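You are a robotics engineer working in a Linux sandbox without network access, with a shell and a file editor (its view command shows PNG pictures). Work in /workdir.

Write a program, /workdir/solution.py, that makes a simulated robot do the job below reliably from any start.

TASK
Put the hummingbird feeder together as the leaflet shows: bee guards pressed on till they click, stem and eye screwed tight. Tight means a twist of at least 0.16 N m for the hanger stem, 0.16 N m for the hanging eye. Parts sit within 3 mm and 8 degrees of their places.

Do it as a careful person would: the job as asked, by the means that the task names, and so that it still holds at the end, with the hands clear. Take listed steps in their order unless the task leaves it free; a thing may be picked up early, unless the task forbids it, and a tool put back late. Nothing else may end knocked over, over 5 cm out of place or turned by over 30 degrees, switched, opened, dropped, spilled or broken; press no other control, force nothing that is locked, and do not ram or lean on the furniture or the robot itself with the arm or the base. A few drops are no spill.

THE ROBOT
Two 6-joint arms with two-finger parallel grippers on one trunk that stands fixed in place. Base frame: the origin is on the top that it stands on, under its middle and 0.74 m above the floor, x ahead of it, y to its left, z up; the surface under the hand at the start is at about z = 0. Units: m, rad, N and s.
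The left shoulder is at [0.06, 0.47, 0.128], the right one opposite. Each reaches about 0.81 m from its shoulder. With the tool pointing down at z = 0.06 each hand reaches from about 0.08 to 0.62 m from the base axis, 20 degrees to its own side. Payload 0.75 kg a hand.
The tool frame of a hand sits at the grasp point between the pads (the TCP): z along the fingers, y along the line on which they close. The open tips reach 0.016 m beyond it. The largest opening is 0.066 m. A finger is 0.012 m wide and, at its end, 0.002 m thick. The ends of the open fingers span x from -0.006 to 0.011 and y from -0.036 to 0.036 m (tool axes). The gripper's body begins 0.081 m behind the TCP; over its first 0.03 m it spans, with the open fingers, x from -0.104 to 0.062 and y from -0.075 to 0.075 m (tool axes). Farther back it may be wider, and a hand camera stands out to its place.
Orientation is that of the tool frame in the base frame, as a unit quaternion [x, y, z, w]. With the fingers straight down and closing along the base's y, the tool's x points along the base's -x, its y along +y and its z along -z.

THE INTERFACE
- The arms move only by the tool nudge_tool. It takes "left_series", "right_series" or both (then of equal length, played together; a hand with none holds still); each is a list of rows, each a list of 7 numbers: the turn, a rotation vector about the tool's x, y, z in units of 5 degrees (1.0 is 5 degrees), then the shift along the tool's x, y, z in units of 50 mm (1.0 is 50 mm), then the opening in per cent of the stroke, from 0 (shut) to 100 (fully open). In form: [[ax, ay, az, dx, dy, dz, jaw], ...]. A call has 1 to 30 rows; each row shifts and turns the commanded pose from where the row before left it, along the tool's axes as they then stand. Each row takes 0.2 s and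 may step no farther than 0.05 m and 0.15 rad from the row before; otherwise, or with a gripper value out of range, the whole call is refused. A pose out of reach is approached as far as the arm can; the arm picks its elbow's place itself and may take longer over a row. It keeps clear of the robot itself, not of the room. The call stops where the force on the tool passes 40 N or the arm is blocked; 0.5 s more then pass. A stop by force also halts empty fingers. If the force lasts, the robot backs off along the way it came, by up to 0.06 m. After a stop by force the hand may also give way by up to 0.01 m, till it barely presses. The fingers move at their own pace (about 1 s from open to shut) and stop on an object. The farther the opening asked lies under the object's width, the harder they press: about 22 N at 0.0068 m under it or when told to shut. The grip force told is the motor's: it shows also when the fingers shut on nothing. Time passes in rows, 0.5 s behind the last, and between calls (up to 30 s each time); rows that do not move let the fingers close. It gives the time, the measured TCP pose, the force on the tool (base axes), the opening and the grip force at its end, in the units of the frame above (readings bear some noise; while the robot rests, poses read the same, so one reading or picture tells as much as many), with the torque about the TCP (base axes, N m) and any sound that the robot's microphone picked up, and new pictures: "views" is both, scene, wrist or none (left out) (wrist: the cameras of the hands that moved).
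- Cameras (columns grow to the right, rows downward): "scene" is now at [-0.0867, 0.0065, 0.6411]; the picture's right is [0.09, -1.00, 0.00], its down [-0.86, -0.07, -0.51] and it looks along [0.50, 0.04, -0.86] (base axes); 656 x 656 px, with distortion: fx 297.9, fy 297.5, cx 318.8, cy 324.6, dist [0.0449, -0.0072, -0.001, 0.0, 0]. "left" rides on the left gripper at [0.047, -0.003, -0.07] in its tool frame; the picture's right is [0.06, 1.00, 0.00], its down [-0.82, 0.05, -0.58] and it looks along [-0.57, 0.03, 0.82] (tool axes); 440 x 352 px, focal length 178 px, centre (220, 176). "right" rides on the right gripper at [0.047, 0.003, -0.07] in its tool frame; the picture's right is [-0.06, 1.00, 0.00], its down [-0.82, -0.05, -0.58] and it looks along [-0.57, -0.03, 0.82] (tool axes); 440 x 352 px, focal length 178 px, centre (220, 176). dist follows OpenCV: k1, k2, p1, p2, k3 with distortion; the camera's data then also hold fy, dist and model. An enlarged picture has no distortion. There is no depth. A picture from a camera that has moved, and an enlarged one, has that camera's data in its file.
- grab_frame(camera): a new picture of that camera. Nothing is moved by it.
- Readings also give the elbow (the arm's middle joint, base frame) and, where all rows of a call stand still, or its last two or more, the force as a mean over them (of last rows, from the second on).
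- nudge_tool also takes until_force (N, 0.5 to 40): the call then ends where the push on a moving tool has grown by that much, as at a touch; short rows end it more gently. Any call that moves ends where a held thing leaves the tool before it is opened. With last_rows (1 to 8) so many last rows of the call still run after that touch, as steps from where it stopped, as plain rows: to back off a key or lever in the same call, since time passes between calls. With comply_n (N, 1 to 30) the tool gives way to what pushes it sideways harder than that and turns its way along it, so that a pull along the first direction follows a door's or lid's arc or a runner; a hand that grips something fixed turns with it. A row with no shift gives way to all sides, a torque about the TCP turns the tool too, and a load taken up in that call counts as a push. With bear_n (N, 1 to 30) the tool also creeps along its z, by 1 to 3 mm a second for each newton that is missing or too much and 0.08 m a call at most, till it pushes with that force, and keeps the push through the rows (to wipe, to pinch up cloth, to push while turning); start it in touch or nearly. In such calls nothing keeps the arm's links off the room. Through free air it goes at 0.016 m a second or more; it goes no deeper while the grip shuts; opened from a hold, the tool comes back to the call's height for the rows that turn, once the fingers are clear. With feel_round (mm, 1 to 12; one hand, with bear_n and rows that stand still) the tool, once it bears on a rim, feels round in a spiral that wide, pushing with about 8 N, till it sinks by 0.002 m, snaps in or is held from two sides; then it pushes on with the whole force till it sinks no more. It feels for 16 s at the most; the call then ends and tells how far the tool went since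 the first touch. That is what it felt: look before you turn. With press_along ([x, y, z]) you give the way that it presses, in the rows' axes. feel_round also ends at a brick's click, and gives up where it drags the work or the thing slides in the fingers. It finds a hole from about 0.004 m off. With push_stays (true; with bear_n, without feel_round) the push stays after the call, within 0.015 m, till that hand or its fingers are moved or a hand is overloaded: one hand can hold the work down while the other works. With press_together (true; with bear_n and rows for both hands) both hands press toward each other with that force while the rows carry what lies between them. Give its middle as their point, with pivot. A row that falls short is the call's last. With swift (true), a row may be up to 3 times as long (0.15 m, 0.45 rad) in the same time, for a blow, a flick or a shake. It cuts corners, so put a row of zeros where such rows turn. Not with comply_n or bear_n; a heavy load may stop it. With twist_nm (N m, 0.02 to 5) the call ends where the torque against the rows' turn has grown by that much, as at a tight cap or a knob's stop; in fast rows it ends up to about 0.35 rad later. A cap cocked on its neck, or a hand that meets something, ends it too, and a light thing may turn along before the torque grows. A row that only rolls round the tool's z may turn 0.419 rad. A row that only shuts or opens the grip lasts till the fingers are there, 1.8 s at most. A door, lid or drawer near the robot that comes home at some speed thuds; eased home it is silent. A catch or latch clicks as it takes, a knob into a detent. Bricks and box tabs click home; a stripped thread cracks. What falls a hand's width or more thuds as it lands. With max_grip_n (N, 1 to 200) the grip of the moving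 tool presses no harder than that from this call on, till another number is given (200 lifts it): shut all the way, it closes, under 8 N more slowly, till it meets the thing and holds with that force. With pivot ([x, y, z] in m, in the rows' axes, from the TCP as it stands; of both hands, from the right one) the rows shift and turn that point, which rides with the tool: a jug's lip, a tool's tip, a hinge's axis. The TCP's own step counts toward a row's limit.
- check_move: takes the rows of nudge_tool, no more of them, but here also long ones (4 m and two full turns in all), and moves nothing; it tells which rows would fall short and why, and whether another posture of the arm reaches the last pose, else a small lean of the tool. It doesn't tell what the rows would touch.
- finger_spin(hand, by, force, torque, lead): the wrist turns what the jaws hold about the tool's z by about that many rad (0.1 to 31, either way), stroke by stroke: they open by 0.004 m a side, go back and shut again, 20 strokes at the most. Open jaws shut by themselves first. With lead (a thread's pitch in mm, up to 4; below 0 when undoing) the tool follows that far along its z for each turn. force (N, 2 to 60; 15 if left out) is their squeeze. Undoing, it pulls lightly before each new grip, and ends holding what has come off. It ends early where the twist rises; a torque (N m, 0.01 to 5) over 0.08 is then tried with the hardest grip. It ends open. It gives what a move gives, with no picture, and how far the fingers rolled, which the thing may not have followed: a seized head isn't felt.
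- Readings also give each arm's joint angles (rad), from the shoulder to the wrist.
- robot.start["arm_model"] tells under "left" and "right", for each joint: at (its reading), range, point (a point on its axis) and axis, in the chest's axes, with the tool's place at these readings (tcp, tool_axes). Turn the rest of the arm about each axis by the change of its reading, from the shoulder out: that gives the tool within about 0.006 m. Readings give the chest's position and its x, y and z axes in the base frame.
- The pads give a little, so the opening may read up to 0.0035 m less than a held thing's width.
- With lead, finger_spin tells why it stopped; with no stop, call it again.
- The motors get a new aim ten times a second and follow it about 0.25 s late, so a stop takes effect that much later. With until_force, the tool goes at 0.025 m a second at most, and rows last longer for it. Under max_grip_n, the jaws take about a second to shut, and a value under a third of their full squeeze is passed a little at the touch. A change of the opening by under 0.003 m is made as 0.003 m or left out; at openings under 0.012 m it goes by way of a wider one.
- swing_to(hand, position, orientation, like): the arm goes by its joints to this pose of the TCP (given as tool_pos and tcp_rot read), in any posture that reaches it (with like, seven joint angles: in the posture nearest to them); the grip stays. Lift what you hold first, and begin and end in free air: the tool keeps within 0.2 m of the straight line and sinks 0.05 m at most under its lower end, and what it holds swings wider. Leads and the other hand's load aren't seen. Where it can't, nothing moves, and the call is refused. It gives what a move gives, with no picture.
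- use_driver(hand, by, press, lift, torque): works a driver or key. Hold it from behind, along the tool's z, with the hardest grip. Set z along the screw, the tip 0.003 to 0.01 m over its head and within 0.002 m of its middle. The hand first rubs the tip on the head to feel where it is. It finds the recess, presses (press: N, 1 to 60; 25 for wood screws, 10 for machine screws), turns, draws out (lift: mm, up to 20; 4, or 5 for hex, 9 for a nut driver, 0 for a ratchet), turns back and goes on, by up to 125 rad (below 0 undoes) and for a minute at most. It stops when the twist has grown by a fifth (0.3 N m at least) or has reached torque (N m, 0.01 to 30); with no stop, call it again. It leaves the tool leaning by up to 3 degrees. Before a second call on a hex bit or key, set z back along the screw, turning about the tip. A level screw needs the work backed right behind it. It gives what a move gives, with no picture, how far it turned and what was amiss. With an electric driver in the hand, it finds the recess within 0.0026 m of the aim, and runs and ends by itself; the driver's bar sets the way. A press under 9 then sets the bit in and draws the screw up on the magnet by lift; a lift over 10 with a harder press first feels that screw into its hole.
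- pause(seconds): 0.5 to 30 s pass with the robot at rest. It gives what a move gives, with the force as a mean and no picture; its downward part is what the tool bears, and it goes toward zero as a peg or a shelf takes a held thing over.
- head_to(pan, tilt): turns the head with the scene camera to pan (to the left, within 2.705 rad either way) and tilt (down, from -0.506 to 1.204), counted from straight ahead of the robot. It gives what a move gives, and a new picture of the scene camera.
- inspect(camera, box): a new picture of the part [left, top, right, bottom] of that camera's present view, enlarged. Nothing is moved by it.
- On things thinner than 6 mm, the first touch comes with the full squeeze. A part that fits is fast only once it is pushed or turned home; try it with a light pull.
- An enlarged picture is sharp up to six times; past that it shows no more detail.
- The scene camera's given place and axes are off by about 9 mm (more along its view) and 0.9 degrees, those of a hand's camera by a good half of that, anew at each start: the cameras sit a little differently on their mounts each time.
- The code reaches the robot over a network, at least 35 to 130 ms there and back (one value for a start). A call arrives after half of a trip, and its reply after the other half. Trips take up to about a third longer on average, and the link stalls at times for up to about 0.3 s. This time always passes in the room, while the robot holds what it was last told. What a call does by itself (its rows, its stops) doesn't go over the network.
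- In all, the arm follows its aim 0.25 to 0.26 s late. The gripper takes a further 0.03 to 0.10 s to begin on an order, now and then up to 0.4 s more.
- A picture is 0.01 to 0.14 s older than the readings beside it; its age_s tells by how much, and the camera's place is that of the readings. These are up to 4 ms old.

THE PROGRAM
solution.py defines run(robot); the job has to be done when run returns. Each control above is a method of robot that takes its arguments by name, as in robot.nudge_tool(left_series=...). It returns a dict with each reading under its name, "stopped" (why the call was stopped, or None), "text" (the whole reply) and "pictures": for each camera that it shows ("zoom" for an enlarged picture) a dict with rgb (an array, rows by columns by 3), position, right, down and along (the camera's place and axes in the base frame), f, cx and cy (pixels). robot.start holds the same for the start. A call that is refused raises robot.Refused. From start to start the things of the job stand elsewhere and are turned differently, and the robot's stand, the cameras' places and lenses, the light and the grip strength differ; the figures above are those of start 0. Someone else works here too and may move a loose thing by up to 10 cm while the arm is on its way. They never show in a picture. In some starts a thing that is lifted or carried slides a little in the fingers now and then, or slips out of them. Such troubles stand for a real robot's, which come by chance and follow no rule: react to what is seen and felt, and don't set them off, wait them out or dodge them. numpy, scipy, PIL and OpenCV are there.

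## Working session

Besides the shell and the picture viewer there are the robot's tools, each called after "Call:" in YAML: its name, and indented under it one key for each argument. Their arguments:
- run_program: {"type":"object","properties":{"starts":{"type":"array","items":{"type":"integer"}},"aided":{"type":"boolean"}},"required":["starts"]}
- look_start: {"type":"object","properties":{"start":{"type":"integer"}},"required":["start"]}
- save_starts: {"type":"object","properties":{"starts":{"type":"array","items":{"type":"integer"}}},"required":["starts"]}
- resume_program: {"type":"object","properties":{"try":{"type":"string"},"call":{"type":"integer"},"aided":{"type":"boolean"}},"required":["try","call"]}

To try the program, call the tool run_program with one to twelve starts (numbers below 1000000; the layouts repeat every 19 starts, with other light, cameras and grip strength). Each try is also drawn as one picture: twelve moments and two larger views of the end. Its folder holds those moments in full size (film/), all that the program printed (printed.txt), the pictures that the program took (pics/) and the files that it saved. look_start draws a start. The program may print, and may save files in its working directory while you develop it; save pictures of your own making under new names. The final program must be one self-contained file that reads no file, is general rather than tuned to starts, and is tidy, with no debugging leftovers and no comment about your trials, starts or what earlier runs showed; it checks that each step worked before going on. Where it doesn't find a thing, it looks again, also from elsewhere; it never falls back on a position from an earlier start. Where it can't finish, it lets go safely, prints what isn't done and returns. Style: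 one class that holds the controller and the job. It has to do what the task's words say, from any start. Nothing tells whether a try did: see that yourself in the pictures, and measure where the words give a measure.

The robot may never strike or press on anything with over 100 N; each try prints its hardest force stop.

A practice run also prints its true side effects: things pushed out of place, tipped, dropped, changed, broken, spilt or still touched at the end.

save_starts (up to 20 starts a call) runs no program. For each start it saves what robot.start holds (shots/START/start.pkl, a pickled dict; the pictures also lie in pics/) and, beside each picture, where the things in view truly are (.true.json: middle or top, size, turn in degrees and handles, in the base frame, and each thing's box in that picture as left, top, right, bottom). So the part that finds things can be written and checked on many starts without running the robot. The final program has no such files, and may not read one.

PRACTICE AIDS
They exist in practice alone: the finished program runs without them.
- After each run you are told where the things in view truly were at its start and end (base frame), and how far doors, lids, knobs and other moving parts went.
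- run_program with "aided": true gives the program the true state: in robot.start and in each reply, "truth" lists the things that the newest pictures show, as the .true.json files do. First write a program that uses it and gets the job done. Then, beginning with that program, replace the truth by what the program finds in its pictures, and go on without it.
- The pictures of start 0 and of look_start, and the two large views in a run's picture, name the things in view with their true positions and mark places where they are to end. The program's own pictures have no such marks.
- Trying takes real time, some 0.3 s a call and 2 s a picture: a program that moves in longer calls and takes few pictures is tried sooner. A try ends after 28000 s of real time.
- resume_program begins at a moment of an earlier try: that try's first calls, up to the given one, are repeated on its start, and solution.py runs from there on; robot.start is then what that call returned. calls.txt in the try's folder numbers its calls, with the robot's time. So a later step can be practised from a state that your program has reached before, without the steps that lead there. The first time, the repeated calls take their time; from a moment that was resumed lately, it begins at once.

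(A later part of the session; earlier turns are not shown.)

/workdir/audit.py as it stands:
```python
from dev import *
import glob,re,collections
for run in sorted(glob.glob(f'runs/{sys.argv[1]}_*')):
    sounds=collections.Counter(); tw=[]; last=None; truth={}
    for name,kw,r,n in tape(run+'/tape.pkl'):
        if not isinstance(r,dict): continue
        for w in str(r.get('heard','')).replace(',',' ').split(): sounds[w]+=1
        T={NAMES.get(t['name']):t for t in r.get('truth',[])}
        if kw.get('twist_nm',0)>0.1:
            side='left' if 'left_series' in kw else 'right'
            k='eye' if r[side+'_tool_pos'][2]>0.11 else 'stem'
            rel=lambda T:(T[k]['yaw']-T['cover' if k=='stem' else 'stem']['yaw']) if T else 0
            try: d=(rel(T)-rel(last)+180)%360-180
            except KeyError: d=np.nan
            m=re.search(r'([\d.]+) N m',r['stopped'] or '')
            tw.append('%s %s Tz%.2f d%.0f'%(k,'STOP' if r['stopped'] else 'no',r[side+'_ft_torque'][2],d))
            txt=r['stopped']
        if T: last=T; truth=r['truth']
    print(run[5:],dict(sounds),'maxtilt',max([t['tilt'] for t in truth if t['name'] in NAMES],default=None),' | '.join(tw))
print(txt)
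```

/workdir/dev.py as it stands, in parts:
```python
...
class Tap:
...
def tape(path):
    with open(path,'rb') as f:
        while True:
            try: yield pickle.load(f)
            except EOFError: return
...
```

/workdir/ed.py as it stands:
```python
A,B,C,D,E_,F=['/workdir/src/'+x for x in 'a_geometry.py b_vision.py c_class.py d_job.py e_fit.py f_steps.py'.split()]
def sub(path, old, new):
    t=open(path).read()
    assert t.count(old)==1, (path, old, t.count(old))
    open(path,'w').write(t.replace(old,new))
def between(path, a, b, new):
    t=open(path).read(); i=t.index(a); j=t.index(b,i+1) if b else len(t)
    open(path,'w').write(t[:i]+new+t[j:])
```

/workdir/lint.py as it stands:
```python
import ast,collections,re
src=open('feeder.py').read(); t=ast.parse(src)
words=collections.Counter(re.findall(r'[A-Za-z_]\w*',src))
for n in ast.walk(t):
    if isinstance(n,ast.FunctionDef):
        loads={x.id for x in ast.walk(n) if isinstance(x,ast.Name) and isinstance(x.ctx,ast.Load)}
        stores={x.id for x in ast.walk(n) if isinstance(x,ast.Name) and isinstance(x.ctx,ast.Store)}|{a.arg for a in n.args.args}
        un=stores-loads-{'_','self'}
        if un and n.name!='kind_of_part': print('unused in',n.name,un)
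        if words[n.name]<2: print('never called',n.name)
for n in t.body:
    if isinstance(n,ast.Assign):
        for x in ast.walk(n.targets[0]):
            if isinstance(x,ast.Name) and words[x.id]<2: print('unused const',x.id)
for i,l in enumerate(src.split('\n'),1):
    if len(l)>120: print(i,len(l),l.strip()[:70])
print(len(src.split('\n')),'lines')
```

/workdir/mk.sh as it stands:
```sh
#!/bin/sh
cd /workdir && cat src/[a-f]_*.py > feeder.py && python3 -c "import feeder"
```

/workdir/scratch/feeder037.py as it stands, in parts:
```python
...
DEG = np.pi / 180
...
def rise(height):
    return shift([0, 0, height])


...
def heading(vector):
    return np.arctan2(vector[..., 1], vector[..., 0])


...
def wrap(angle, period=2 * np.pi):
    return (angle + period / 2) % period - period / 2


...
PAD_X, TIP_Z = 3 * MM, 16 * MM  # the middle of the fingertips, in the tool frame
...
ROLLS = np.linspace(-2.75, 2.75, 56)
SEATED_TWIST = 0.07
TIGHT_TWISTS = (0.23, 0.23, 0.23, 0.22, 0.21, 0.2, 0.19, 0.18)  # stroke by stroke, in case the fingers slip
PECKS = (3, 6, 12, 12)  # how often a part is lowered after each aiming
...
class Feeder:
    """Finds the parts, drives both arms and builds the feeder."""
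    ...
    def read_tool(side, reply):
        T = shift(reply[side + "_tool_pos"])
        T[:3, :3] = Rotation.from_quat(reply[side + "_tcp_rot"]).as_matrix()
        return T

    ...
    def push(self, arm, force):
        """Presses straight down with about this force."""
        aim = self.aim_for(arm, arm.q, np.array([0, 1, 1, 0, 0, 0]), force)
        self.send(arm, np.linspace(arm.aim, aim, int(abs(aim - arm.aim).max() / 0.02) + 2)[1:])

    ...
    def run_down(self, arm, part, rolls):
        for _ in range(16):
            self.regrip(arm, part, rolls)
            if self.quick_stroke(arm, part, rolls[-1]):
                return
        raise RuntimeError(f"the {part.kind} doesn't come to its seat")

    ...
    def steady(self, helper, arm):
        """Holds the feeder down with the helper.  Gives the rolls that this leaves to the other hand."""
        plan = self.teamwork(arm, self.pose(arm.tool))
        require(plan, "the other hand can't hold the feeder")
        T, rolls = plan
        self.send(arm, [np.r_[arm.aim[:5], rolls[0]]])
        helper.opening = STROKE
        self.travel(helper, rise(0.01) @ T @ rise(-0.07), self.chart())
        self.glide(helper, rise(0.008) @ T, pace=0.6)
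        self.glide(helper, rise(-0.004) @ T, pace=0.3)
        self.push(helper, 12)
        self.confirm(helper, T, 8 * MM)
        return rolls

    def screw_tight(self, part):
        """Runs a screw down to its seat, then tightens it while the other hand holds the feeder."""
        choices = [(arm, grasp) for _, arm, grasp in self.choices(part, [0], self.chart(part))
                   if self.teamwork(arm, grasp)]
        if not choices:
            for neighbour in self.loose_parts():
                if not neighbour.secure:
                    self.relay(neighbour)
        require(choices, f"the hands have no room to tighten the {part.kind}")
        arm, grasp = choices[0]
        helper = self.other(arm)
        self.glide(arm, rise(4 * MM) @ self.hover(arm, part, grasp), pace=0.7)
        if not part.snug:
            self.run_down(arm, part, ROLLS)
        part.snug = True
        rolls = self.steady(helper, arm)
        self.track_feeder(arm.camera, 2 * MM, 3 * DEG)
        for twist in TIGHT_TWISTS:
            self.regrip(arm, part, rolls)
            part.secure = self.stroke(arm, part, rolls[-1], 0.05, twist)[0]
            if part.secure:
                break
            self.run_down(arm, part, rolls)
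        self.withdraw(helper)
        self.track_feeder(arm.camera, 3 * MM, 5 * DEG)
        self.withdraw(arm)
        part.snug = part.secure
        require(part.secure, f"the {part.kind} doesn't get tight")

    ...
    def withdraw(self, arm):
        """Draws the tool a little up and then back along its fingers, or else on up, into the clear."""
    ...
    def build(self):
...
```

View /workdir/v/a.png

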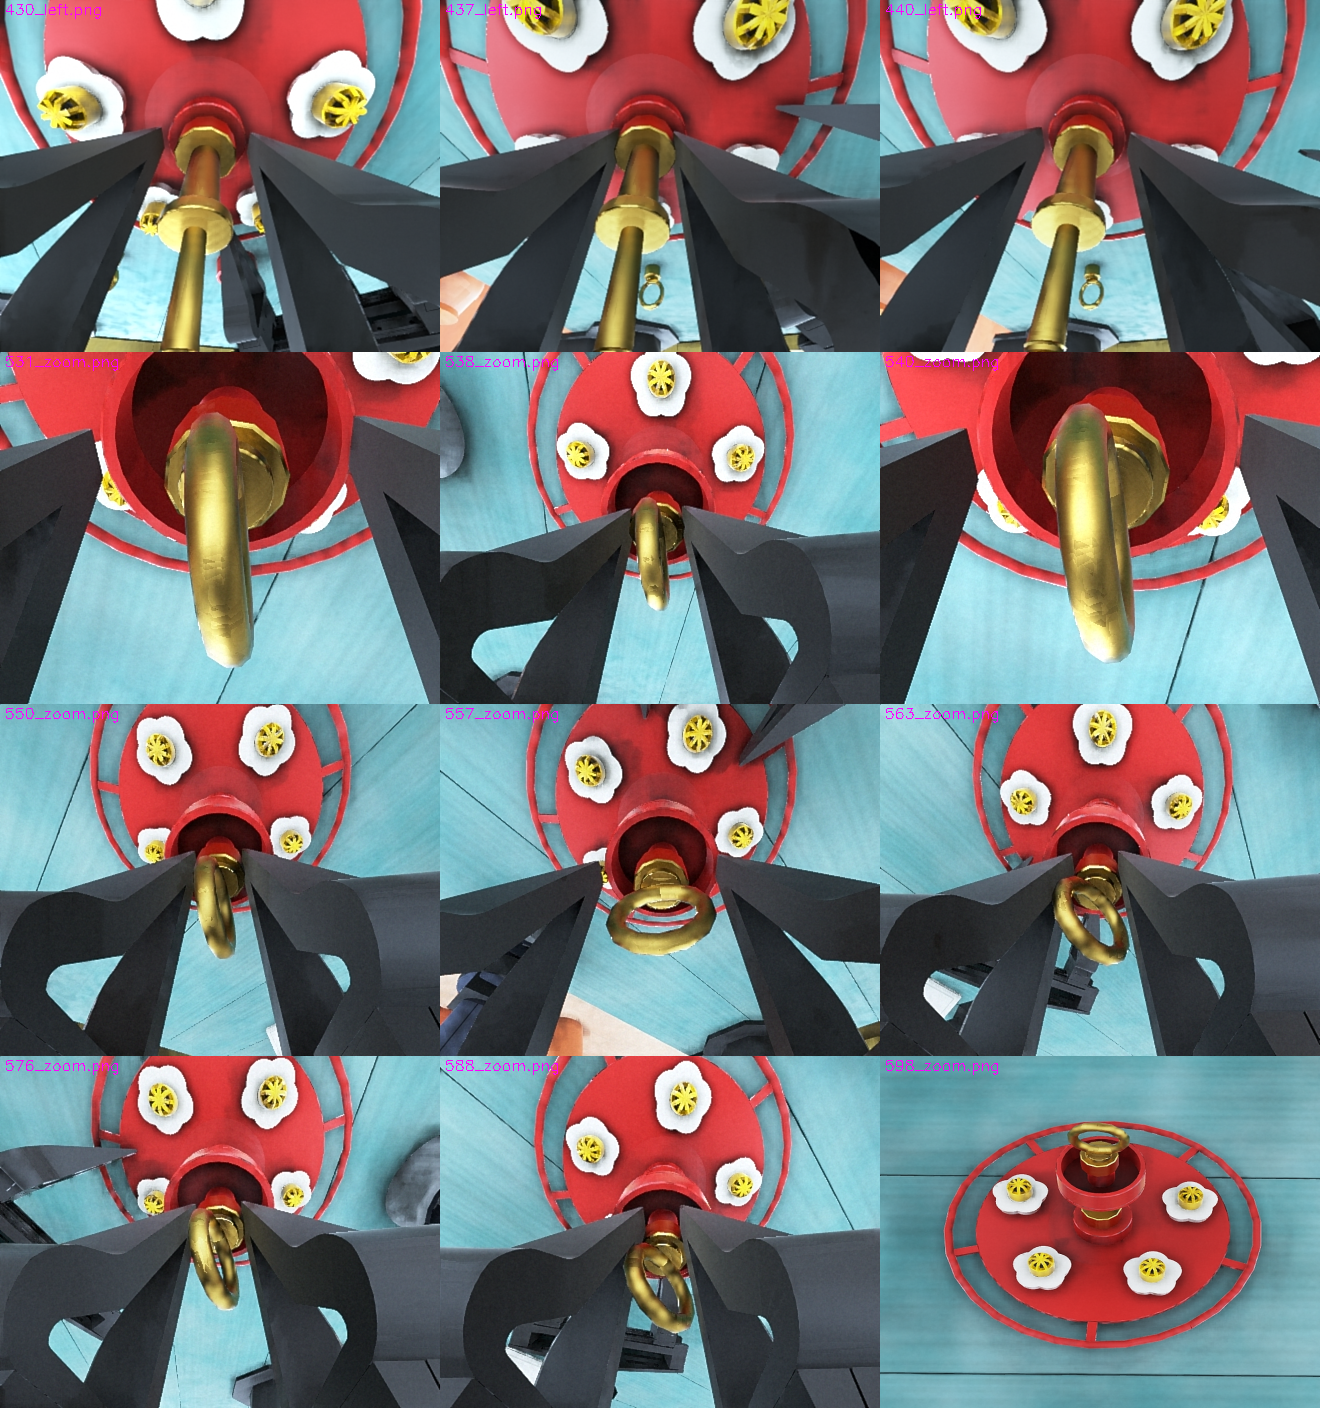

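```bash
cd /workdir && cat > t40.py <<'EOF'
from dev import *
import glob
for pat in sys.argv[1:]:
  for run in sorted(glob.glob(f'runs/{pat}*')):
    if not os.path.exists(run+'/tape.pkl'): continue
    prev=None; seq=[]
    for name,kw,r,n in tape(run+'/tape.pkl'):
        if not isinstance(r,dict): continue
        if 'left_tool_pos' not in r: continue
        r={k:v for k,v in r.items() if k!='pictures'}
        seq.append((n,name,kw,r))
    for i,(n,name,kw,r) in enumerate(seq):
        if kw.get('twist_nm',0)>0.1:
            side='left' if 'left_series' in kw else 'right'; h='right' if side=='left' else 'left'
            p=seq[i-1][3]
            cov=lambda r:[t for t in r.get('truth',[]) if t['name']=='feeder cover']
            if not cov(p) or not cov(r): continue
            c0,c1=cov(p)[0],cov(r)[0]
            def tip(r): return (Feeder.read_tool(h,r)@rise(TIP_Z))[:3,3]
            a=tip(p)-c0['centre']; b=tip(r)-c1['centre']
            T=Feeder.read_tool(h,p)
            print(run[5:],n,h,'stem' if r[side+'_tool_pos'][2]<0.11 else 'eye ','stop' if r['stopped'] else 'no  ','feeder %4.0f'%wrap(c1['yaw']-c0['yaw'],360),'helper %4.0f'%(wrap(heading(b)-heading(a))/DEG),
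              'r %.0f %.0f'%(np.hypot(*a[:2])*1000,np.hypot(*b[:2])*1000),'dz %.1f'%((tip(r)-tip(p))[2]*1000),'F',p[h+'_contact_force'],r[h+'_contact_force'],'Fa',p[side+'_contact_force'][2],r[side+'_contact_force'][2],'Tz %.2f %.2f'%(p[side+'_ft_torque'][2],r[side+'_ft_torque'][2]),'roll y.z %.1f'%(np.arcsin(T[2,1])/DEG))
EOF
python3 t40.py 029 031 034 038 | cut -c1-200
```

```text
029_start21 429 right stem stop feeder   -2 helper   -1 r 68 68 dz 0.5 F [0.6, -0.6, 12.8] [0.4, 0.5, 2.3] Fa -0.7 0.2 Tz -0.03 -0.13 roll y.z 2.3
029_start21 622 right eye  stop feeder   -2 helper   -1 r 67 67 dz 0.5 F [1.6, 0.7, 12.2] [-0.2, 0.0, 1.8] Fa 1.2 1.7 Tz -0.03 -0.04 roll y.z 0.8
029_start28 346 right stem no   feeder   -7 helper   -4 r 62 63 dz 0.0 F [-0.1, -0.1, 13.2] [-0.5, -0.6, 13.8] Fa -0.7 -0.5 Tz 0.05 0.23 roll y.z 1.1
029_start28 362 right stem stop feeder  -40 helper   -9 r 64 67 dz 0.4 F [-0.5, -0.7, -1.0] [0.7, -0.6, -0.2] Fa 0.8 -0.5 Tz 0.02 -0.06 roll y.z 1.2
029_start28 502 right eye  no   feeder  -18 helper  -15 r 62 62 dz -0.2 F [-0.4, 0.5, 12.4] [-0.1, -0.2, 12.5] Fa 2.0 -0.2 Tz 0.02 0.23 roll y.z 1.1
029_start28 519 right eye  stop feeder  -35 helper  -18 r 63 66 dz 0.4 F [-0.2, 0.0, -1.2] [-0.8, -0.4, 0.8] Fa -1.6 1.1 Tz -0.04 0.04 roll y.z 1.2
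029_start30 431 right stem stop feeder   -1 helper   -1 r 58 57 dz 0.1 F [1.4, 0.9, 13.5] [-0.4, -0.2, 2.4] Fa 1.8 -1.4 Tz 0.03 -0.14 roll y.z -2.5
029_start30 593 left eye  stop feeder   -2 helper   -2 r 57 58 dz 0.4 F [0.0, -0.8, 12.2] [0.4, 0.4, 1.3] Fa 0.5 -1.2 Tz 0.00 -0.08 roll y.z -1.0
029_start33 507 right stem stop feeder   -4 helper   -6 r 53 54 dz 0.2 F [1.0, -0.5, 13.4] [0.5, 0.0, 3.0] Fa -0.3 -0.2 Tz -0.04 -0.07 roll y.z 0.8
029_start33 660 right eye  stop feeder   -5 helper   -5 r 58 60 dz 0.3 F [0.4, 0.2, 14.0] [0.4, 0.2, 2.0] Fa 3.5 -0.8 Tz 0.00 -0.06 roll y.z 1.5
029_start34 406 left stem stop feeder   -4 helper    0 r 58 61 dz 0.2 F [0.7, -0.2, 14.1] [-0.7, 0.0, 2.5] Fa 0.3 -0.5 Tz 0.03 -0.17 roll y.z -1.4
029_start34 545 right eye  stop feeder   -8 helper   -6 r 61 58 dz 0.5 F [0.5, -0.2, 13.1] [-0.7, 0.0, 0.9] Fa 0.7 -0.3 Tz 0.02 -0.06 roll y.z -0.3
029_start37 743 left stem no   feeder    0 helper    0 r 60 60 dz 0.0 F [0.0, 0.5, 12.3] [-0.5, -0.1, 12.8] Fa -0.5 -1.1 Tz 0.01 0.07 roll y.z 2.5
029_start37 760 left stem no   feeder   -2 helper   -1 r 62 62 dz -0.1 F [0.4, -0.1, -0.4] [-0.7, -0.1, 0.2] Fa 0.6 -0.8 Tz 0.03 0.10 roll y.z 2.5
029_start37 775 left stem no   feeder   -3 helper   -0 r 63 63 dz 0.1 F [-0.2, 0.2, -0.1] [-1.0, -0.3, 0.1] Fa 0.6 -0.1 Tz 0.01 0.02 roll y.z 2.4
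029_start37 789 left stem no   feeder    0 helper    0 r 64 64 dz 0.1 F [-0.8, -0.6, 0.0] [-0.1, 0.6, -0.8] Fa -0.5 0.3 Tz 0.01 0.09 roll y.z 2.3
029_start37 804 left stem no   feeder    0 helper   -0 r 65 65 dz -0.0 F [1.6, -1.0, -1.3] [1.5, -0.6, -1.0] Fa 0.2 -0.1 Tz -0.04 0.05 roll y.z 2.1
029_start37 818 left stem no   feeder   -2 helper    0 r 65 66 dz 0.0 F [-0.5, -0.9, -0.3] [0.9, -0.3, -0.4] Fa 0.0 -0.5 Tz -0.03 0.10 roll y.z 2.0
029_start37 831 left stem no   feeder   -2 helper   -0 r 66 66 dz 0.0 F [0.0, -1.0, -1.1] [0.6, 0.4, -1.7] Fa 0.1 -0.1 Tz -0.05 0.14 roll y.z 1.9
029_start37 845 left stem no   feeder   -1 helper   -1 r 66 66 dz 0.1 F [0.4, -0.4, -0.7] [-0.2, -0.1, -1.4] Fa -0.4 -0.9 Tz 0.06 0.12 roll y.z 1.6
029_start37 900 right stem stop feeder   -2 helper   -1 r 67 66 dz 0.4 F [0.4, 0.2, 13.6] [-0.8, 0.3, 3.0] Fa -0.3 -1.6 Tz 0.01 -0.10 roll y.z -0.2
029_start37 1044 left eye  stop feeder   -7 helper   -8 r 58 60 dz -0.1 F [-0.1, 0.5, 13.7] [0.0, 0.3, 0.7] Fa 0.1 0.0 Tz 0.04 -0.05 roll y.z 2.5
029_start38 446 right stem stop feeder   -9 helper   -9 r 60 57 dz 0.4 F [0.2, 0.0, 13.2] [-0.2, -0.9, 3.2] Fa 0.6 0.1 Tz 0.00 -0.07 roll y.z 1.5
029_start38 601 left eye  stop feeder    0 helper    0 r 66 64 dz 0.0 F [0.5, -1.0, 12.8] [0.9, -1.4, 1.4] Fa -0.3 -0.8 Tz -0.01 -0.09 roll y.z 5.6
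029_start39 447 right stem stop feeder   -2 helper   -1 r 65 66 dz 0.4 F [0.3, 1.2, 13.6] [-0.1, 1.3, 1.6] Fa -0.4 -1.4 Tz 0.00 -0.10 roll y.z -2.2
029_start39 651 left eye  stop feeder   -2 helper   -2 r 61 62 dz 0.1 F [-0.7, -0.1, 12.5] [0.8, -0.1, 1.8] Fa -0.3 2.7 Tz -0.01 -0.08 roll y.z 3.0
029_start42 409 right stem stop feeder   -7 helper   -4 r 57 61 dz 0.0 F [0.1, 0.0, 13.9] [-1.0, 0.4, 2.1] Fa 0.8 0.5 Tz -0.03 -0.10 roll y.z -1.4
029_start42 562 left eye  stop feeder   -1 helper   -0 r 63 64 dz 0.5 F [0.4, -0.3, 14.5] [0.6, 0.7, 3.1] Fa 0.9 2.9 Tz 0.03 -0.13 roll y.z 0.4
029_start43 525 right stem stop feeder   -7 helper   -5 r 57 58 dz 0.4 F [0.7, 0.0, 13.8] [0.3, 0.2, 0.8] Fa 0.1 -0.4 Tz -0.03 -0.08 roll y.z -0.0
029_start43 669 left eye  stop feeder   -1 helper    1 r 66 66 dz 0.3 F [1.0, -0.6, 12.0] [-0.9, 0.8, 2.1] Fa 0.7 -0.3 Tz 0.01 -0.21 roll y.z -0.8
031_start10 382 right stem stop feeder   -2 helper   -0 r 50 49 dz -0.1 F [0.1, -0.2, 13.9] [0.8, -0.8, 1.8] Fa -0.7 -0.9 Tz 0.07 -0.10 roll y.z -0.8
031_start10 533 left eye  stop feeder   -5 helper   -4 r 62 61 dz 0.2 F [-0.4, 0.6, 12.6] [0.6, -0.2, 2.7] Fa 0.1 0.3 Tz -0.05 -0.09 roll y.z -2.2
031_start27 343 right stem stop feeder  -12 helper   -8 r 54 47 dz 0.2 F [-0.4, -0.8, 16.0] [0.3, 0.0, 2.9] Fa -0.5 1.1 Tz -0.02 -0.04 roll y.z -1.0
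031_start27 524 right eye  stop feeder   -7 helper  -10 r 56 58 dz -0.1 F [1.2, 1.3, 12.7] [0.1, -1.2, 1.1] Fa 0.4 0.3 Tz -0.01 0.01 roll y.z 1.0
031_start37 401 left stem stop feeder  -10 helper   -6 r 60 63 dz 0.2 F [0.8, 0.0, 13.3] [-0.4, 0.5, -0.1] Fa 0.4 1.8 Tz -0.02 -0.09 roll y.z 2.1
031_start37 528 left eye  stop feeder   -3 helper   -4 r 58 59 dz 0.3 F [0.4, -0.4, 14.0] [-0.4, -0.1, 1.8] Fa 0.7 0.0 Tz 0.00 -0.14 roll y.z 2.7
031_start40 380 right stem stop feeder   -6 helper   -4 r 63 63 dz 0.4 F [-0.5, -1.0, 14.5] [-0.3, -1.3, 2.9] Fa -0.1 0.8 Tz 0.02 -0.10 roll y.z 1.0
031_start40 511 right eye  stop feeder  -22 helper  -16 r 68 63 dz 0.2 F [1.3, 0.8, 14.1] [-0.3, 0.1, 2.4] Fa -1.2 -0.3 Tz 0.05 0.02 roll y.z 1.9
031_start41 455 left stem stop feeder   -2 helper   -1 r 65 65 dz 0.2 F [0.7, -0.3, 13.2] [-0.1, 0.1, 2.0] Fa -0.3 0.7 Tz 0.04 -0.12 roll y.z 0.5
031_start41 620 left eye  stop feeder   -1 helper   -0 r 65 65 dz 0.3 F [-0.3, 0.9, 13.8] [0.0, 0.4, 3.4] Fa 6.2 0.8 Tz 0.00 -0.07 roll y.z 0.3
031_start44 400 right stem stop feeder   -7 helper   -6 r 59 61 dz 0.1 F [0.3, 0.4, 13.9] [-0.7, -0.4, 3.0] Fa 0.9 -0.7 Tz -0.04 -0.12 roll y.z 0.6
031_start44 532 right eye  stop feeder   -1 helper   -1 r 59 59 dz 0.0 F [1.3, 0.7, 12.8] [0.6, 0.8, 2.4] Fa 5.2 0.4 Tz 0.02 -0.11 roll y.z 0.3
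031_start45 426 right stem stop feeder   -3 helper   -3 r 61 62 dz 0.0 F [0.5, 0.2, 13.8] [-0.5, -0.7, 1.7] Fa 3.5 -0.3 Tz 0.00 -0.09 roll y.z -2.7
031_start45 566 left eye  stop feeder   -1 helper   -0 r 68 67 dz 0.2 F [0.0, -0.1, 14.3] [-0.3, 0.8, 1.5] Fa -0.5 0.2 Tz 0.02 -0.09 roll y.z 0.3
031_start47 339 right stem stop feeder   -8 helper   -7 r 61 62 dz 0.3 F [0.5, 0.2, 12.9] [-0.2, -1.3, 1.6] Fa 0.8 -0.2 Tz 0.02 -0.14 roll y.z 1.1
031_start47 490 right eye  stop feeder   -4 helper   -4 r 62 63 dz 0.3 F [-0.1, 0.8, 13.0] [-0.1, 0.2, 1.2] Fa -0.2 -2.3 Tz 0.00 -0.09 roll y.z 1.3
031_start50 351 right stem stop feeder  -10 helper   -7 r 65 61 dz 0.1 F [-0.3, -0.5, 12.4] [0.4, 0.0, 2.3] Fa 0.6 1.0 Tz 0.03 -0.07 roll y.z 0.9
031_start50 488 left eye  stop feeder    0 helper    0 r 61 61 dz 0.2 F [-1.0, -0.4, 14.0] [-0.5, 0.1, 3.2] Fa 0.4 1.3 Tz -0.02 -0.19 roll y.z -0.8
031_start51 428 right stem stop feeder   -4 helper   -5 r 59 60 dz 0.3 F [0.8, 0.6, 13.8] [0.0, -0.4, 1.8] Fa 2.2 -0.9 Tz 0.05 0.02 roll y.z -1.1
031_start51 568 right eye  stop feeder   -6 helper   -5 r 57 54 dz 0.5 F [-0.6, 0.0, 12.8] [2.0, 2.3, 1.9] Fa 5.0 1.0 Tz 0.03 -0.07 roll y.z -3.4
031_start54 407 left stem no   feeder  -21 helper  -16 r 61 59 dz 0.0 F [0.1, 0.1, 13.0] [0.5, -0.6, 13.6] Fa 3.5 1.5 Tz 0.06 0.29 roll y.z -2.0
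031_start54 430 right stem stop feeder  -10 helper   -7 r 57 61 dz 0.2 F [0.4, 0.2, 12.9] [0.7, 0.4, 2.4] Fa 0.6 0.6 Tz -0.01 -0.10 roll y.z -0.6
031_start54 562 left eye  stop feeder   -1 helper    1 r 56 56 dz 0.6 F [0.0, 1.1, 13.2] [-0.4, 1.9, 2.2] Fa 0.6 -1.0 Tz 0.02 -0.01 roll y.z -1.9
031_start55 416 right stem stop feeder  -18 helper  -13 r 56 61 dz 0.4 F [0.3, -0.2, 13.8] [-2.3, 0.1, 1.1] Fa 0.3 1.5 Tz -0.01 -0.07 roll y.z 0.8
031_start55 555 right eye  stop feeder  -11 helper  -11 r 54 53 dz 0.4 F [0.5, -0.7, 14.1] [-0.3, 0.1, 1.2] Fa 0.0 -0.4 Tz 0.00 -0.07 roll y.z 0.3
034_start104 512 right stem stop feeder    0 helper   -0 r 62 62 dz 0.2 F [0.2, 0.5, 11.7] [-0.2, -0.7, 2.2] Fa 1.1 -0.5 Tz -0.01 -0.13 roll y.z 1.7
034_start104 714 right eye  stop feeder   -4 helper   -5 r 62 62 dz 0.3 F [1.2, 0.6, 13.1] [-0.8, 0.6, 2.1] Fa 2.0 -0.9 Tz -0.04 -0.06 roll y.z 1.2
034_start60 463 right stem stop feeder  -19 helper  -11 r 60 66 dz 0.1 F [0.6, 0.8, 13.7] [-0.6, -0.1, 1.1] Fa -0.1 0.6 Tz 0.02 -0.03 roll y.z 1.8
034_start60 672 left eye  stop feeder   -2 helper   -0 r 63 63 dz 0.4 F [-0.2, -0.2, 12.8] [-0.1, -0.2, 3.1] Fa 1.7 2.3 Tz 0.00 -0.19 roll y.z 2.5
034_start61 450 right stem stop feeder   -2 helper   -1 r 59 60 dz 0.2 F [0.6, 0.3, 13.6] [-0.4, 0.9, 2.1] Fa -0.6 0.3 Tz 0.00 -0.11 roll y.z -1.3
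034_start61 642 left eye  stop feeder    1 helper    2 r 61 60 dz 0.7 F [0.0, 0.1, 14.5] [0.4, 0.1, 1.7] Fa 0.2 0.9 Tz 0.02 -0.14 roll y.z -0.5
034_start62 495 right stem stop feeder  -13 helper  -12 r 57 56 dz 0.0 F [0.3, 0.5, 13.5] [0.4, -0.3, 0.6] Fa 0.0 0.5 Tz 0.01 -0.03 roll y.z -0.6
034_start62 675 left eye  stop feeder    0 helper    0 r 64 63 dz 0.3 F [0.5, -0.1, 13.0] [0.3, -1.1, 1.9] Fa 3.3 2.1 Tz -0.05 -0.11 roll y.z -0.6
038_start202 361 right stem stop feeder   -9 helper   -8 r 60 62 dz 0.2 F [-1.1, -0.7, 14.4] [-0.4, -0.5, 1.2] Fa -0.9 1.5 Tz -0.03 -0.07 roll y.z -0.3
038_start202 504 left eye  stop feeder    0 helper    0 r 57 56 dz 0.4 F [-0.5, -0.1, 14.1] [0.9, 0.0, 1.4] Fa 2.8 0.0 Tz 0.01 -0.07 roll y.z -0.1
038_start210 434 left stem stop feeder   -8 helper   -4 r 60 63 dz -0.1 F [0.0, 1.2, 14.0] [0.2, -0.8, 3.4] Fa -0.5 0.3 Tz -0.05 -0.16 roll y.z 2.8
038_start210 556 left eye  stop feeder    0 helper    1 r 60 60 dz 0.2 F [0.2, 0.7, 13.1] [1.7, -0.9, 0.9] Fa -0.2 -0.3 Tz -0.03 -0.11 roll y.z 3.6
```

```bash
cd /workdir && python3 - <<'EOF'
from ed import *
sub(E_,"""            self.run_down(arm, part, rolls)
        self.withdraw(helper)""","""            self.run_down(arm, part, rolls)
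            self.push(helper, HOLDING_FORCE)  # a stop takes the push off both hands
        self.withdraw(helper)""")
sub(E_,"self.push(helper, 12)","self.push(helper, HOLDING_FORCE)")
sub(C,"SEATED_TWIST = 0.07\n","HOLDING_FORCE = 12\nSEATED_TWIST = 0.07\n")
EOF
./mk.sh && python3 lint.py; diff feeder.py scratch/feeder037.py; grep -h CHECKPOINT runs/038_start202/dev.txt | tail -5; grep -h CHECKPOINT runs/038_start210/dev.txt | tail -5
cat > solution.py <<'EOF'
import sys; sys.path.insert(0,'/workdir')
from dev import *
class Short(Dev):
    done=()
    def stroke(s,arm,part,end,stride,twist):
        if twist>0.1 and part.kind not in s.done:
            s.done+=(part.kind,); end=arm.q[5]; twist=0.5
        return super().stroke(arm,part,end,stride,twist)
def run(robot):
    Short(Tap(robot)).build()
EOF
```

```text
never called __init__
1851 lines
554d553
< HOLDING_FORCE = 12
1690c1689
<         self.push(helper, HOLDING_FORCE)
---
>         self.push(helper, 12)
1717d1715
<             self.push(helper, HOLDING_FORCE)  # a stop takes the push off both hands
[264 388s] CHECKPOINT f guard
[283 416s] CHECKPOINT f stem
[368 561s] CHECKPOINT f moat
[405 608s] CHECKPOINT f eye
[511 765s] CHECKPOINT f None
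[289 413s] CHECKPOINT f guard
[307 442s] CHECKPOINT f stem
[441 665s] CHECKPOINT f moat
[471 714s] CHECKPOINT f eye
[563 835s] CHECKPOINT f None
```

Call:
run_program:
  starts: [28,202,210,60]
  aided: true

```text
start 28: the program ran to its end; ended at 814 s after 553 calls; force stops 0; side effects: none; picture: runs/039_start28/film.png
truly, at the start (base frame, m): feeder dish middle [0.332, 0.014, 0.032], turned 173.0 degrees; feeder cover middle [0.332, 0.386, 0.014], turned 31.0 degrees; feeder flower middle [0.253, -0.243, 0.008], turned -150.0 degrees; feeder flower middle [0.302, -0.352, 0.008], turned -41.0 degrees; feeder flower middle [0.157, -0.205, 0.008], turned -2.0 degrees; feeder flower middle [0.389, -0.167, 0.008], turned -85.0 degrees; feeder flower middle [0.161, 0.017, 0.008], turned -38.0 degrees; ant moat middle [0.142, -0.116, 0.012], turned -175.0 degrees; bee guard middle [0.447, 0.13, 0.008], turned 136.0 degrees; bee guard middle [0.299, -0.171, 0.008], turned -126.0 degrees; bee guard middle [0.206, -0.153, 0.008], turned -148.0 degrees; bee guard middle [0.456, -0.109, 0.008], turned -88.0 degrees; bee guard middle [0.316, -0.294, 0.008], turned 133.0 degrees; hanger stem middle [0.16, 0.147, 0.01], turned 76.0 degrees; hanging eye middle [0.308, 0.166, 0.008], turned 150.0 degrees; hummingbird feeder leaflet middle [0.637, -0.178, 0.133], turned -94.0 degrees
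truly, at the end (base frame, m): feeder dish middle [0.265, 0.003, 0.032], turned 93.0 degrees; feeder cover middle [0.266, 0.003, 0.044], turned -139.0 degrees; feeder flower middle [0.271, -0.055, 0.041], turned -141.0 degrees; feeder flower middle [0.213, -0.019, 0.041], turned -68.0 degrees; feeder flower middle [0.323, -0.01, 0.041], turned 75.0 degrees; feeder flower middle [0.228, 0.047, 0.041], turned 150.0 degrees; feeder flower middle [0.296, 0.053, 0.041], turned -66.0 degrees; ant moat middle [0.265, 0.002, 0.118], turned 94.0 degrees; bee guard middle [0.323, -0.01, 0.057], turned 77.0 degrees; bee guard middle [0.213, -0.019, 0.057], turned 146.0 degrees; bee guard middle [0.228, 0.047, 0.057], turned 120.0 degrees; bee guard middle [0.271, -0.054, 0.057], turned 161.0 degrees; bee guard middle [0.296, 0.053, 0.057], turned 3.0 degrees; hanger stem middle [0.265, 0.003, 0.096], turned -92.0 degrees; hanging eye middle [0.265, 0.003, 0.155], turned 11.0 degrees
The feeder is put together.

start 202: the program ran to its end; ended at 801 s after 543 calls; force stops 0; side effects: none; picture: runs/039_start202/film.png
truly, at the start (base frame, m): feeder dish middle [0.372, 0.002, 0.032], turned -87.0 degrees; feeder cover middle [0.392, 0.373, 0.014], turned 134.0 degrees; feeder flower middle [0.186, -0.172, 0.008], turned 58.0 degrees; feeder flower middle [0.343, -0.305, 0.008], turned -41.0 degrees; feeder flower middle [0.167, -0.347, 0.008], turned 135.0 degrees; feeder flower middle [0.554, 0.107, 0.008], turned 37.0 degrees; feeder flower middle [0.416, -0.405, 0.008], turned 171.0 degrees; ant moat middle [0.362, 0.176, 0.012], turned 17.0 degrees; bee guard middle [0.342, -0.484, 0.008], turned 166.0 degrees; bee guard middle [0.262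, -0.12, 0.008], turned 22.0 degrees; bee guard middle [0.295, 0.126, 0.008], turned -169.0 degrees; bee guard middle [0.363, -0.216, 0.008], turned -50.0 degrees; bee guard middle [0.418, -0.33, 0.008], turned 18.0 degrees; hanger stem middle [0.406, -0.135, 0.01], turned 35.0 degrees; hanging eye middle [0.449, -0.248, 0.008], turned -120.0 degrees; hummingbird feeder leaflet middle [0.651, -0.261, 0.133], turned -96.0 degrees
truly, at the end (base frame, m): feeder cover middle [0.202, 0.015, 0.044], turned -42.0 degrees; feeder flower middle [0.163, -0.027, 0.041], turned 29.0 degrees; feeder flower middle [0.149, 0.04, 0.041], turned -115.0 degrees; feeder flower middle [0.209, 0.073, 0.041], turned -43.0 degrees; feeder flower middle [0.259, 0.027, 0.041], turned 102.0 degrees; feeder flower middle [0.231, -0.035, 0.041], turned 173.0 degrees; ant moat middle [0.203, 0.017, 0.118], turned -21.0 degrees; bee guard middle [0.15, 0.039, 0.057], turned 135.0 degrees; bee guard middle [0.231, -0.035, 0.057], turned 46.0 degrees; bee guard middle [0.259, 0.027, 0.057], turned 100.0 degrees; bee guard middle [0.163, -0.027, 0.057], turned -52.0 degrees; bee guard middle [0.209, 0.073, 0.057], turned -156.0 degrees; hanger stem middle [0.202, 0.016, 0.096], turned -175.0 degrees; hanging eye middle [0.202, 0.016, 0.155], turned 152.0 degrees
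The feeder is put together.

start 210: the program ran to its end; ended at 828 s after 590 calls; force stops 0; side effects: none; picture: runs/039_start210/film.png
truly, at the start (base frame, m): feeder dish middle [0.484, 0.037, 0.032], turned -90.0 degrees; feeder cover middle [0.356, 0.422, 0.014], turned 1.0 degrees; feeder flower middle [0.282, -0.17, 0.008], turned -166.0 degrees; feeder flower middle [0.427, -0.309, 0.008], turned 108.0 degrees; feeder flower middle [0.283, 0.084, 0.008], turned -64.0 degrees; feeder flower middle [0.251, -0.324, 0.008], turned 144.0 degrees; feeder flower middle [0.491, -0.223, 0.008], turned -78.0 degrees; ant moat middle [0.338, -0.096, 0.012], turned 157.0 degrees; bee guard middle [0.406, -0.129, 0.008], turned -11.0 degrees; bee guard middle [0.268, -0.231, 0.008], turned 26.0 degrees; bee guard middle [0.23, 0.112, 0.008], turned -17.0 degrees; bee guard middle [0.478, -0.173, 0.008], turned -83.0 degrees; bee guard middle [0.343, -0.257, 0.008], turned -151.0 degrees; hanger stem middle [0.318, 0.213, 0.01], turned -101.0 degrees; hanging eye middle [0.324, -0.001, 0.008], turned 37.0 degrees; hummingbird feeder leaflet middle [0.704, -0.09, 0.133], turned -91.0 degrees
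truly, at the end (base frame, m): feeder cover middle [0.23, -0.014, 0.044], turned -15.0 degrees; feeder flower middle [0.215, -0.07, 0.041], turned -160.0 degrees; feeder flower middle [0.275, 0.023, 0.041], turned -87.0 degrees; feeder flower middle [0.21, 0.04, 0.041], turned -159.0 degrees; feeder flower middle [0.173, -0.016, 0.041], turned 129.0 degrees; feeder flower middle [0.279, -0.045, 0.041], turned -15.0 degrees; ant moat middle [0.232, -0.014, 0.118], turned 146.0 degrees; bee guard middle [0.279, -0.046, 0.057], turned -47.0 degrees; bee guard middle [0.21, 0.041, 0.057], turned -90.0 degrees; bee guard middle [0.276, 0.023, 0.057], turned -116.0 degrees; bee guard middle [0.215, -0.07, 0.057], turned -133.0 degrees; bee guard middle [0.172, -0.016, 0.057], turned 162.0 degrees; hanger stem middle [0.231, -0.013, 0.096], turned -156.0 degrees; hanging eye middle [0.231, -0.013, 0.155], turned 169.0 degrees
Setback: the dish has slipped out of the fingers
Setback: the eye has slipped out of the fingers
The feeder is put together.

start 60: the program ran to its end; ended at 940 s after 639 calls; force stops 0; side effects: none; picture: runs/039_start60/film.png
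truly, at the start (base frame, m): feeder dish middle [0.332, 0.174, 0.032], turned 123.0 degrees; feeder cover middle [0.447, 0.443, 0.014], turned -89.0 degrees; feeder flower middle [0.368, -0.161, 0.008], turned -20.0 degrees; feeder flower middle [0.469, -0.318, 0.008], turned 38.0 degrees; feeder flower middle [0.061, -0.246, 0.008], turned 102.0 degrees; feeder flower middle [0.208, -0.28, 0.008], turned -76.0 degrees; feeder flower middle [0.264, -0.06, 0.008], turned 2.0 degrees; ant moat middle [0.454, -0.01, 0.012], turned -33.0 degrees; bee guard middle [0.216, -0.031, 0.008], turned -165.0 degrees; bee guard middle [0.41, -0.249, 0.008], turned -168.0 degrees; bee guard middle [0.262, 0.018, 0.008], turned -74.0 degrees; bee guard middle [0.288, -0.354, 0.008], turned -94.0 degrees; bee guard middle [0.046, -0.121, 0.008], turned 98.0 degrees; hanger stem middle [0.55, 0.254, 0.01], turned -55.0 degrees; hanging eye middle [0.238, -0.21, 0.008], turned 59.0 degrees; hummingbird feeder leaflet middle [0.623, -0.234, 0.133], turned -85.0 degrees
truly, at the end (base frame, m): feeder cover middle [0.231, 0.019, 0.044], turned -50.0 degrees; feeder flower middle [0.288, 0.024, 0.041], turned 165.0 degrees; feeder flower middle [0.181, 0.05, 0.041], turned -124.0 degrees; feeder flower middle [0.252, -0.034, 0.041], turned -120.0 degrees; feeder flower middle [0.244, 0.076, 0.041], turned 166.0 degrees; feeder flower middle [0.186, -0.018, 0.041], turned -121.0 degrees; ant moat middle [0.231, 0.019, 0.118], turned 102.0 degrees; bee guard middle [0.252, -0.034, 0.057], turned 52.0 degrees; bee guard middle [0.289, 0.023, 0.057], turned 28.0 degrees; bee guard middle [0.186, -0.018, 0.057], turned 145.0 degrees; bee guard middle [0.245, 0.076, 0.057], turned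 132.0 degrees; bee guard middle [0.182, 0.05, 0.057], turned 75.0 degrees; hanger stem middle [0.232, 0.019, 0.096], turned -33.0 degrees; hanging eye middle [0.232, 0.019, 0.155], turned -96.0 degrees; hummingbird feeder leaflet middle [0.623, -0.234, 0.133], turned -85.0 degrees
Setback: the other hand can't hold the feeder
The feeder is put together.
```

```bash
cd /workdir && cp feeder.py solution.py; python3 t40.py 039 | cut -c1-200; python3 spin.py 039 | cut -c1-200; python3 audit.py 039
```

```text
039_start202 359 left stem no   feeder    0 helper    0 r 54 55 dz 0.0 F [0.7, -1.4, 13.3] [0.7, -0.8, 13.5] Fa 1.2 1.3 Tz -0.03 0.03 roll y.z 0.3
039_start202 374 left stem stop feeder    0 helper    0 r 50 50 dz 0.0 F [0.6, -0.2, 12.3] [0.1, 0.6, 2.5] Fa -0.3 0.9 Tz -0.05 -0.16 roll y.z 0.2
039_start202 515 left eye  no   feeder    0 helper   -0 r 60 60 dz 0.0 F [0.0, 0.3, 13.5] [-0.2, -0.5, 12.9] Fa 0.4 1.2 Tz 0.01 0.17 roll y.z -0.8
039_start202 531 left eye  stop feeder   -4 helper   -2 r 60 61 dz 0.4 F [0.2, 0.6, 13.3] [-0.1, 0.1, 2.9] Fa 1.0 0.1 Tz 0.03 -0.12 roll y.z -0.8
039_start210 407 right stem no   feeder    0 helper    0 r 59 59 dz 0.0 F [0.3, 0.3, 14.9] [0.4, -0.8, 15.0] Fa -0.2 0.2 Tz -0.02 0.07 roll y.z -0.9
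039_start210 421 right stem stop feeder   -2 helper   -0 r 56 54 dz 0.3 F [0.4, 0.8, 12.0] [-0.1, -1.1, 2.0] Fa 0.8 0.9 Tz -0.05 -0.04 roll y.z -1.1
039_start210 558 left eye  no   feeder    0 helper   -0 r 61 61 dz 0.0 F [0.3, -0.7, 11.3] [-0.3, -0.6, 11.8] Fa 0.8 2.0 Tz 0.02 0.13 roll y.z 3.1
039_start210 578 left eye  stop feeder    0 helper    0 r 59 58 dz 0.4 F [0.9, -1.2, 11.0] [-0.6, 1.6, 2.0] Fa -0.3 0.1 Tz -0.01 -0.04 roll y.z 3.2
039_start28 341 right stem no   feeder    0 helper    0 r 63 63 dz 0.0 F [0.9, 0.8, 13.8] [0.3, 0.6, 13.3] Fa 2.7 1.8 Tz 0.03 0.14 roll y.z 1.6
039_start28 357 right stem stop feeder   -5 helper   -4 r 59 59 dz -0.1 F [1.3, 0.0, 12.2] [-0.9, 0.2, 2.0] Fa -0.1 0.0 Tz 0.01 -0.05 roll y.z 1.4
039_start28 504 right eye  no   feeder   -1 helper   -0 r 62 63 dz -0.1 F [0.7, 1.0, 13.1] [0.7, 0.3, 11.0] Fa 0.4 1.7 Tz 0.01 0.13 roll y.z 1.1
039_start28 522 right eye  no   feeder  -16 helper  -13 r 61 63 dz -0.3 F [0.2, 1.1, 13.1] [-0.1, 0.2, 12.2] Fa -0.1 -0.4 Tz -0.04 0.13 roll y.z 0.8
039_start28 541 right eye  stop feeder  -11 helper   -8 r 63 64 dz 0.6 F [1.6, 0.8, 11.5] [-1.1, -1.0, 1.7] Fa 0.9 0.0 Tz 0.02 -0.04 roll y.z 0.5
039_start60 431 left stem no   feeder    0 helper    0 r 66 66 dz 0.0 F [1.2, -1.3, 13.4] [0.8, -1.8, 12.8] Fa -0.2 -0.1 Tz -0.01 0.13 roll y.z 0.6
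039_start60 448 left stem stop feeder  -17 helper   -0 r 64 65 dz 0.6 F [0.1, -0.8, 12.9] [0.5, 0.6, 1.9] Fa 1.2 0.0 Tz 0.06 -0.09 roll y.z 1.1
039_start60 606 left eye  no   feeder    0 helper    0 r 64 64 dz 0.0 F [0.0, -0.3, 13.3] [0.3, 0.5, 14.8] Fa 1.9 1.3 Tz 0.03 0.18 roll y.z 2.3
039_start60 627 left eye  stop feeder   -4 helper   -2 r 62 61 dz 0.5 F [0.4, -0.1, 12.0] [-0.6, 0.6, 1.4] Fa 4.0 -0.5 Tz -0.02 -0.12 roll y.z 2.6
039_start202 [-1, 0, -1, -1, -1]
039_start210 [0, 0, 0, 0, -1]
   peg 1: 0 -> -11 between calls 0..148 (advance; FREE HANDS; withdraw left; advance; fit left cover1; advance; fit left flower2)
   peg 1: -11 -> 0 between calls 148..226 (advance; fit left flower2; advance; fit right flower6; advance; fit right flower3; advance; fit right flower4; advance; fit right flower5)
039_start28 [-1, -2, -2, 1, 1]
039_start60 [2, -1, 0, -2, 1]
039_start202 {'snap': 5} maxtilt 0 stem no Tz0.03 d0 | stem STOP Tz-0.16 d-12 | eye no Tz0.17 d-2 | eye STOP Tz-0.12 d-18
039_start210 {'snap': 5} maxtilt 0 stem no Tz0.07 d-3 | stem STOP Tz-0.04 d-40 | eye no Tz0.13 d-2 | eye STOP Tz-0.04 d-22
039_start28 {'snap': 5} maxtilt 0 stem no Tz0.14 d-2 | stem STOP Tz-0.05 d-26 | eye no Tz0.13 d-1 | eye no Tz0.13 d-28 | eye STOP Tz-0.04 d-4
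039_start60 {'snap': 5} maxtilt 0 stem no Tz0.13 d-2 | stem STOP Tz-0.09 d-35 | eye no Tz0.18 d-2 | eye STOP Tz-0.12 d-16
stopped in row 14 (right hand): the torque grew by the amount asked; the commanded pose is now the measured one
```

```bash
cd /workdir && python3 - <<'EOF'
from ed import *
sub(C,"HOLDING_FORCE = 12\n","HOLDING_FORCE = 15  # with which one hand keeps the feeder from turning\n")
EOF
./mk.sh && python3 lint.py; cp feeder.py solution.py; cp feeder.py scratch/feeder040.py
```

```text
never called __init__
1851 lines
```

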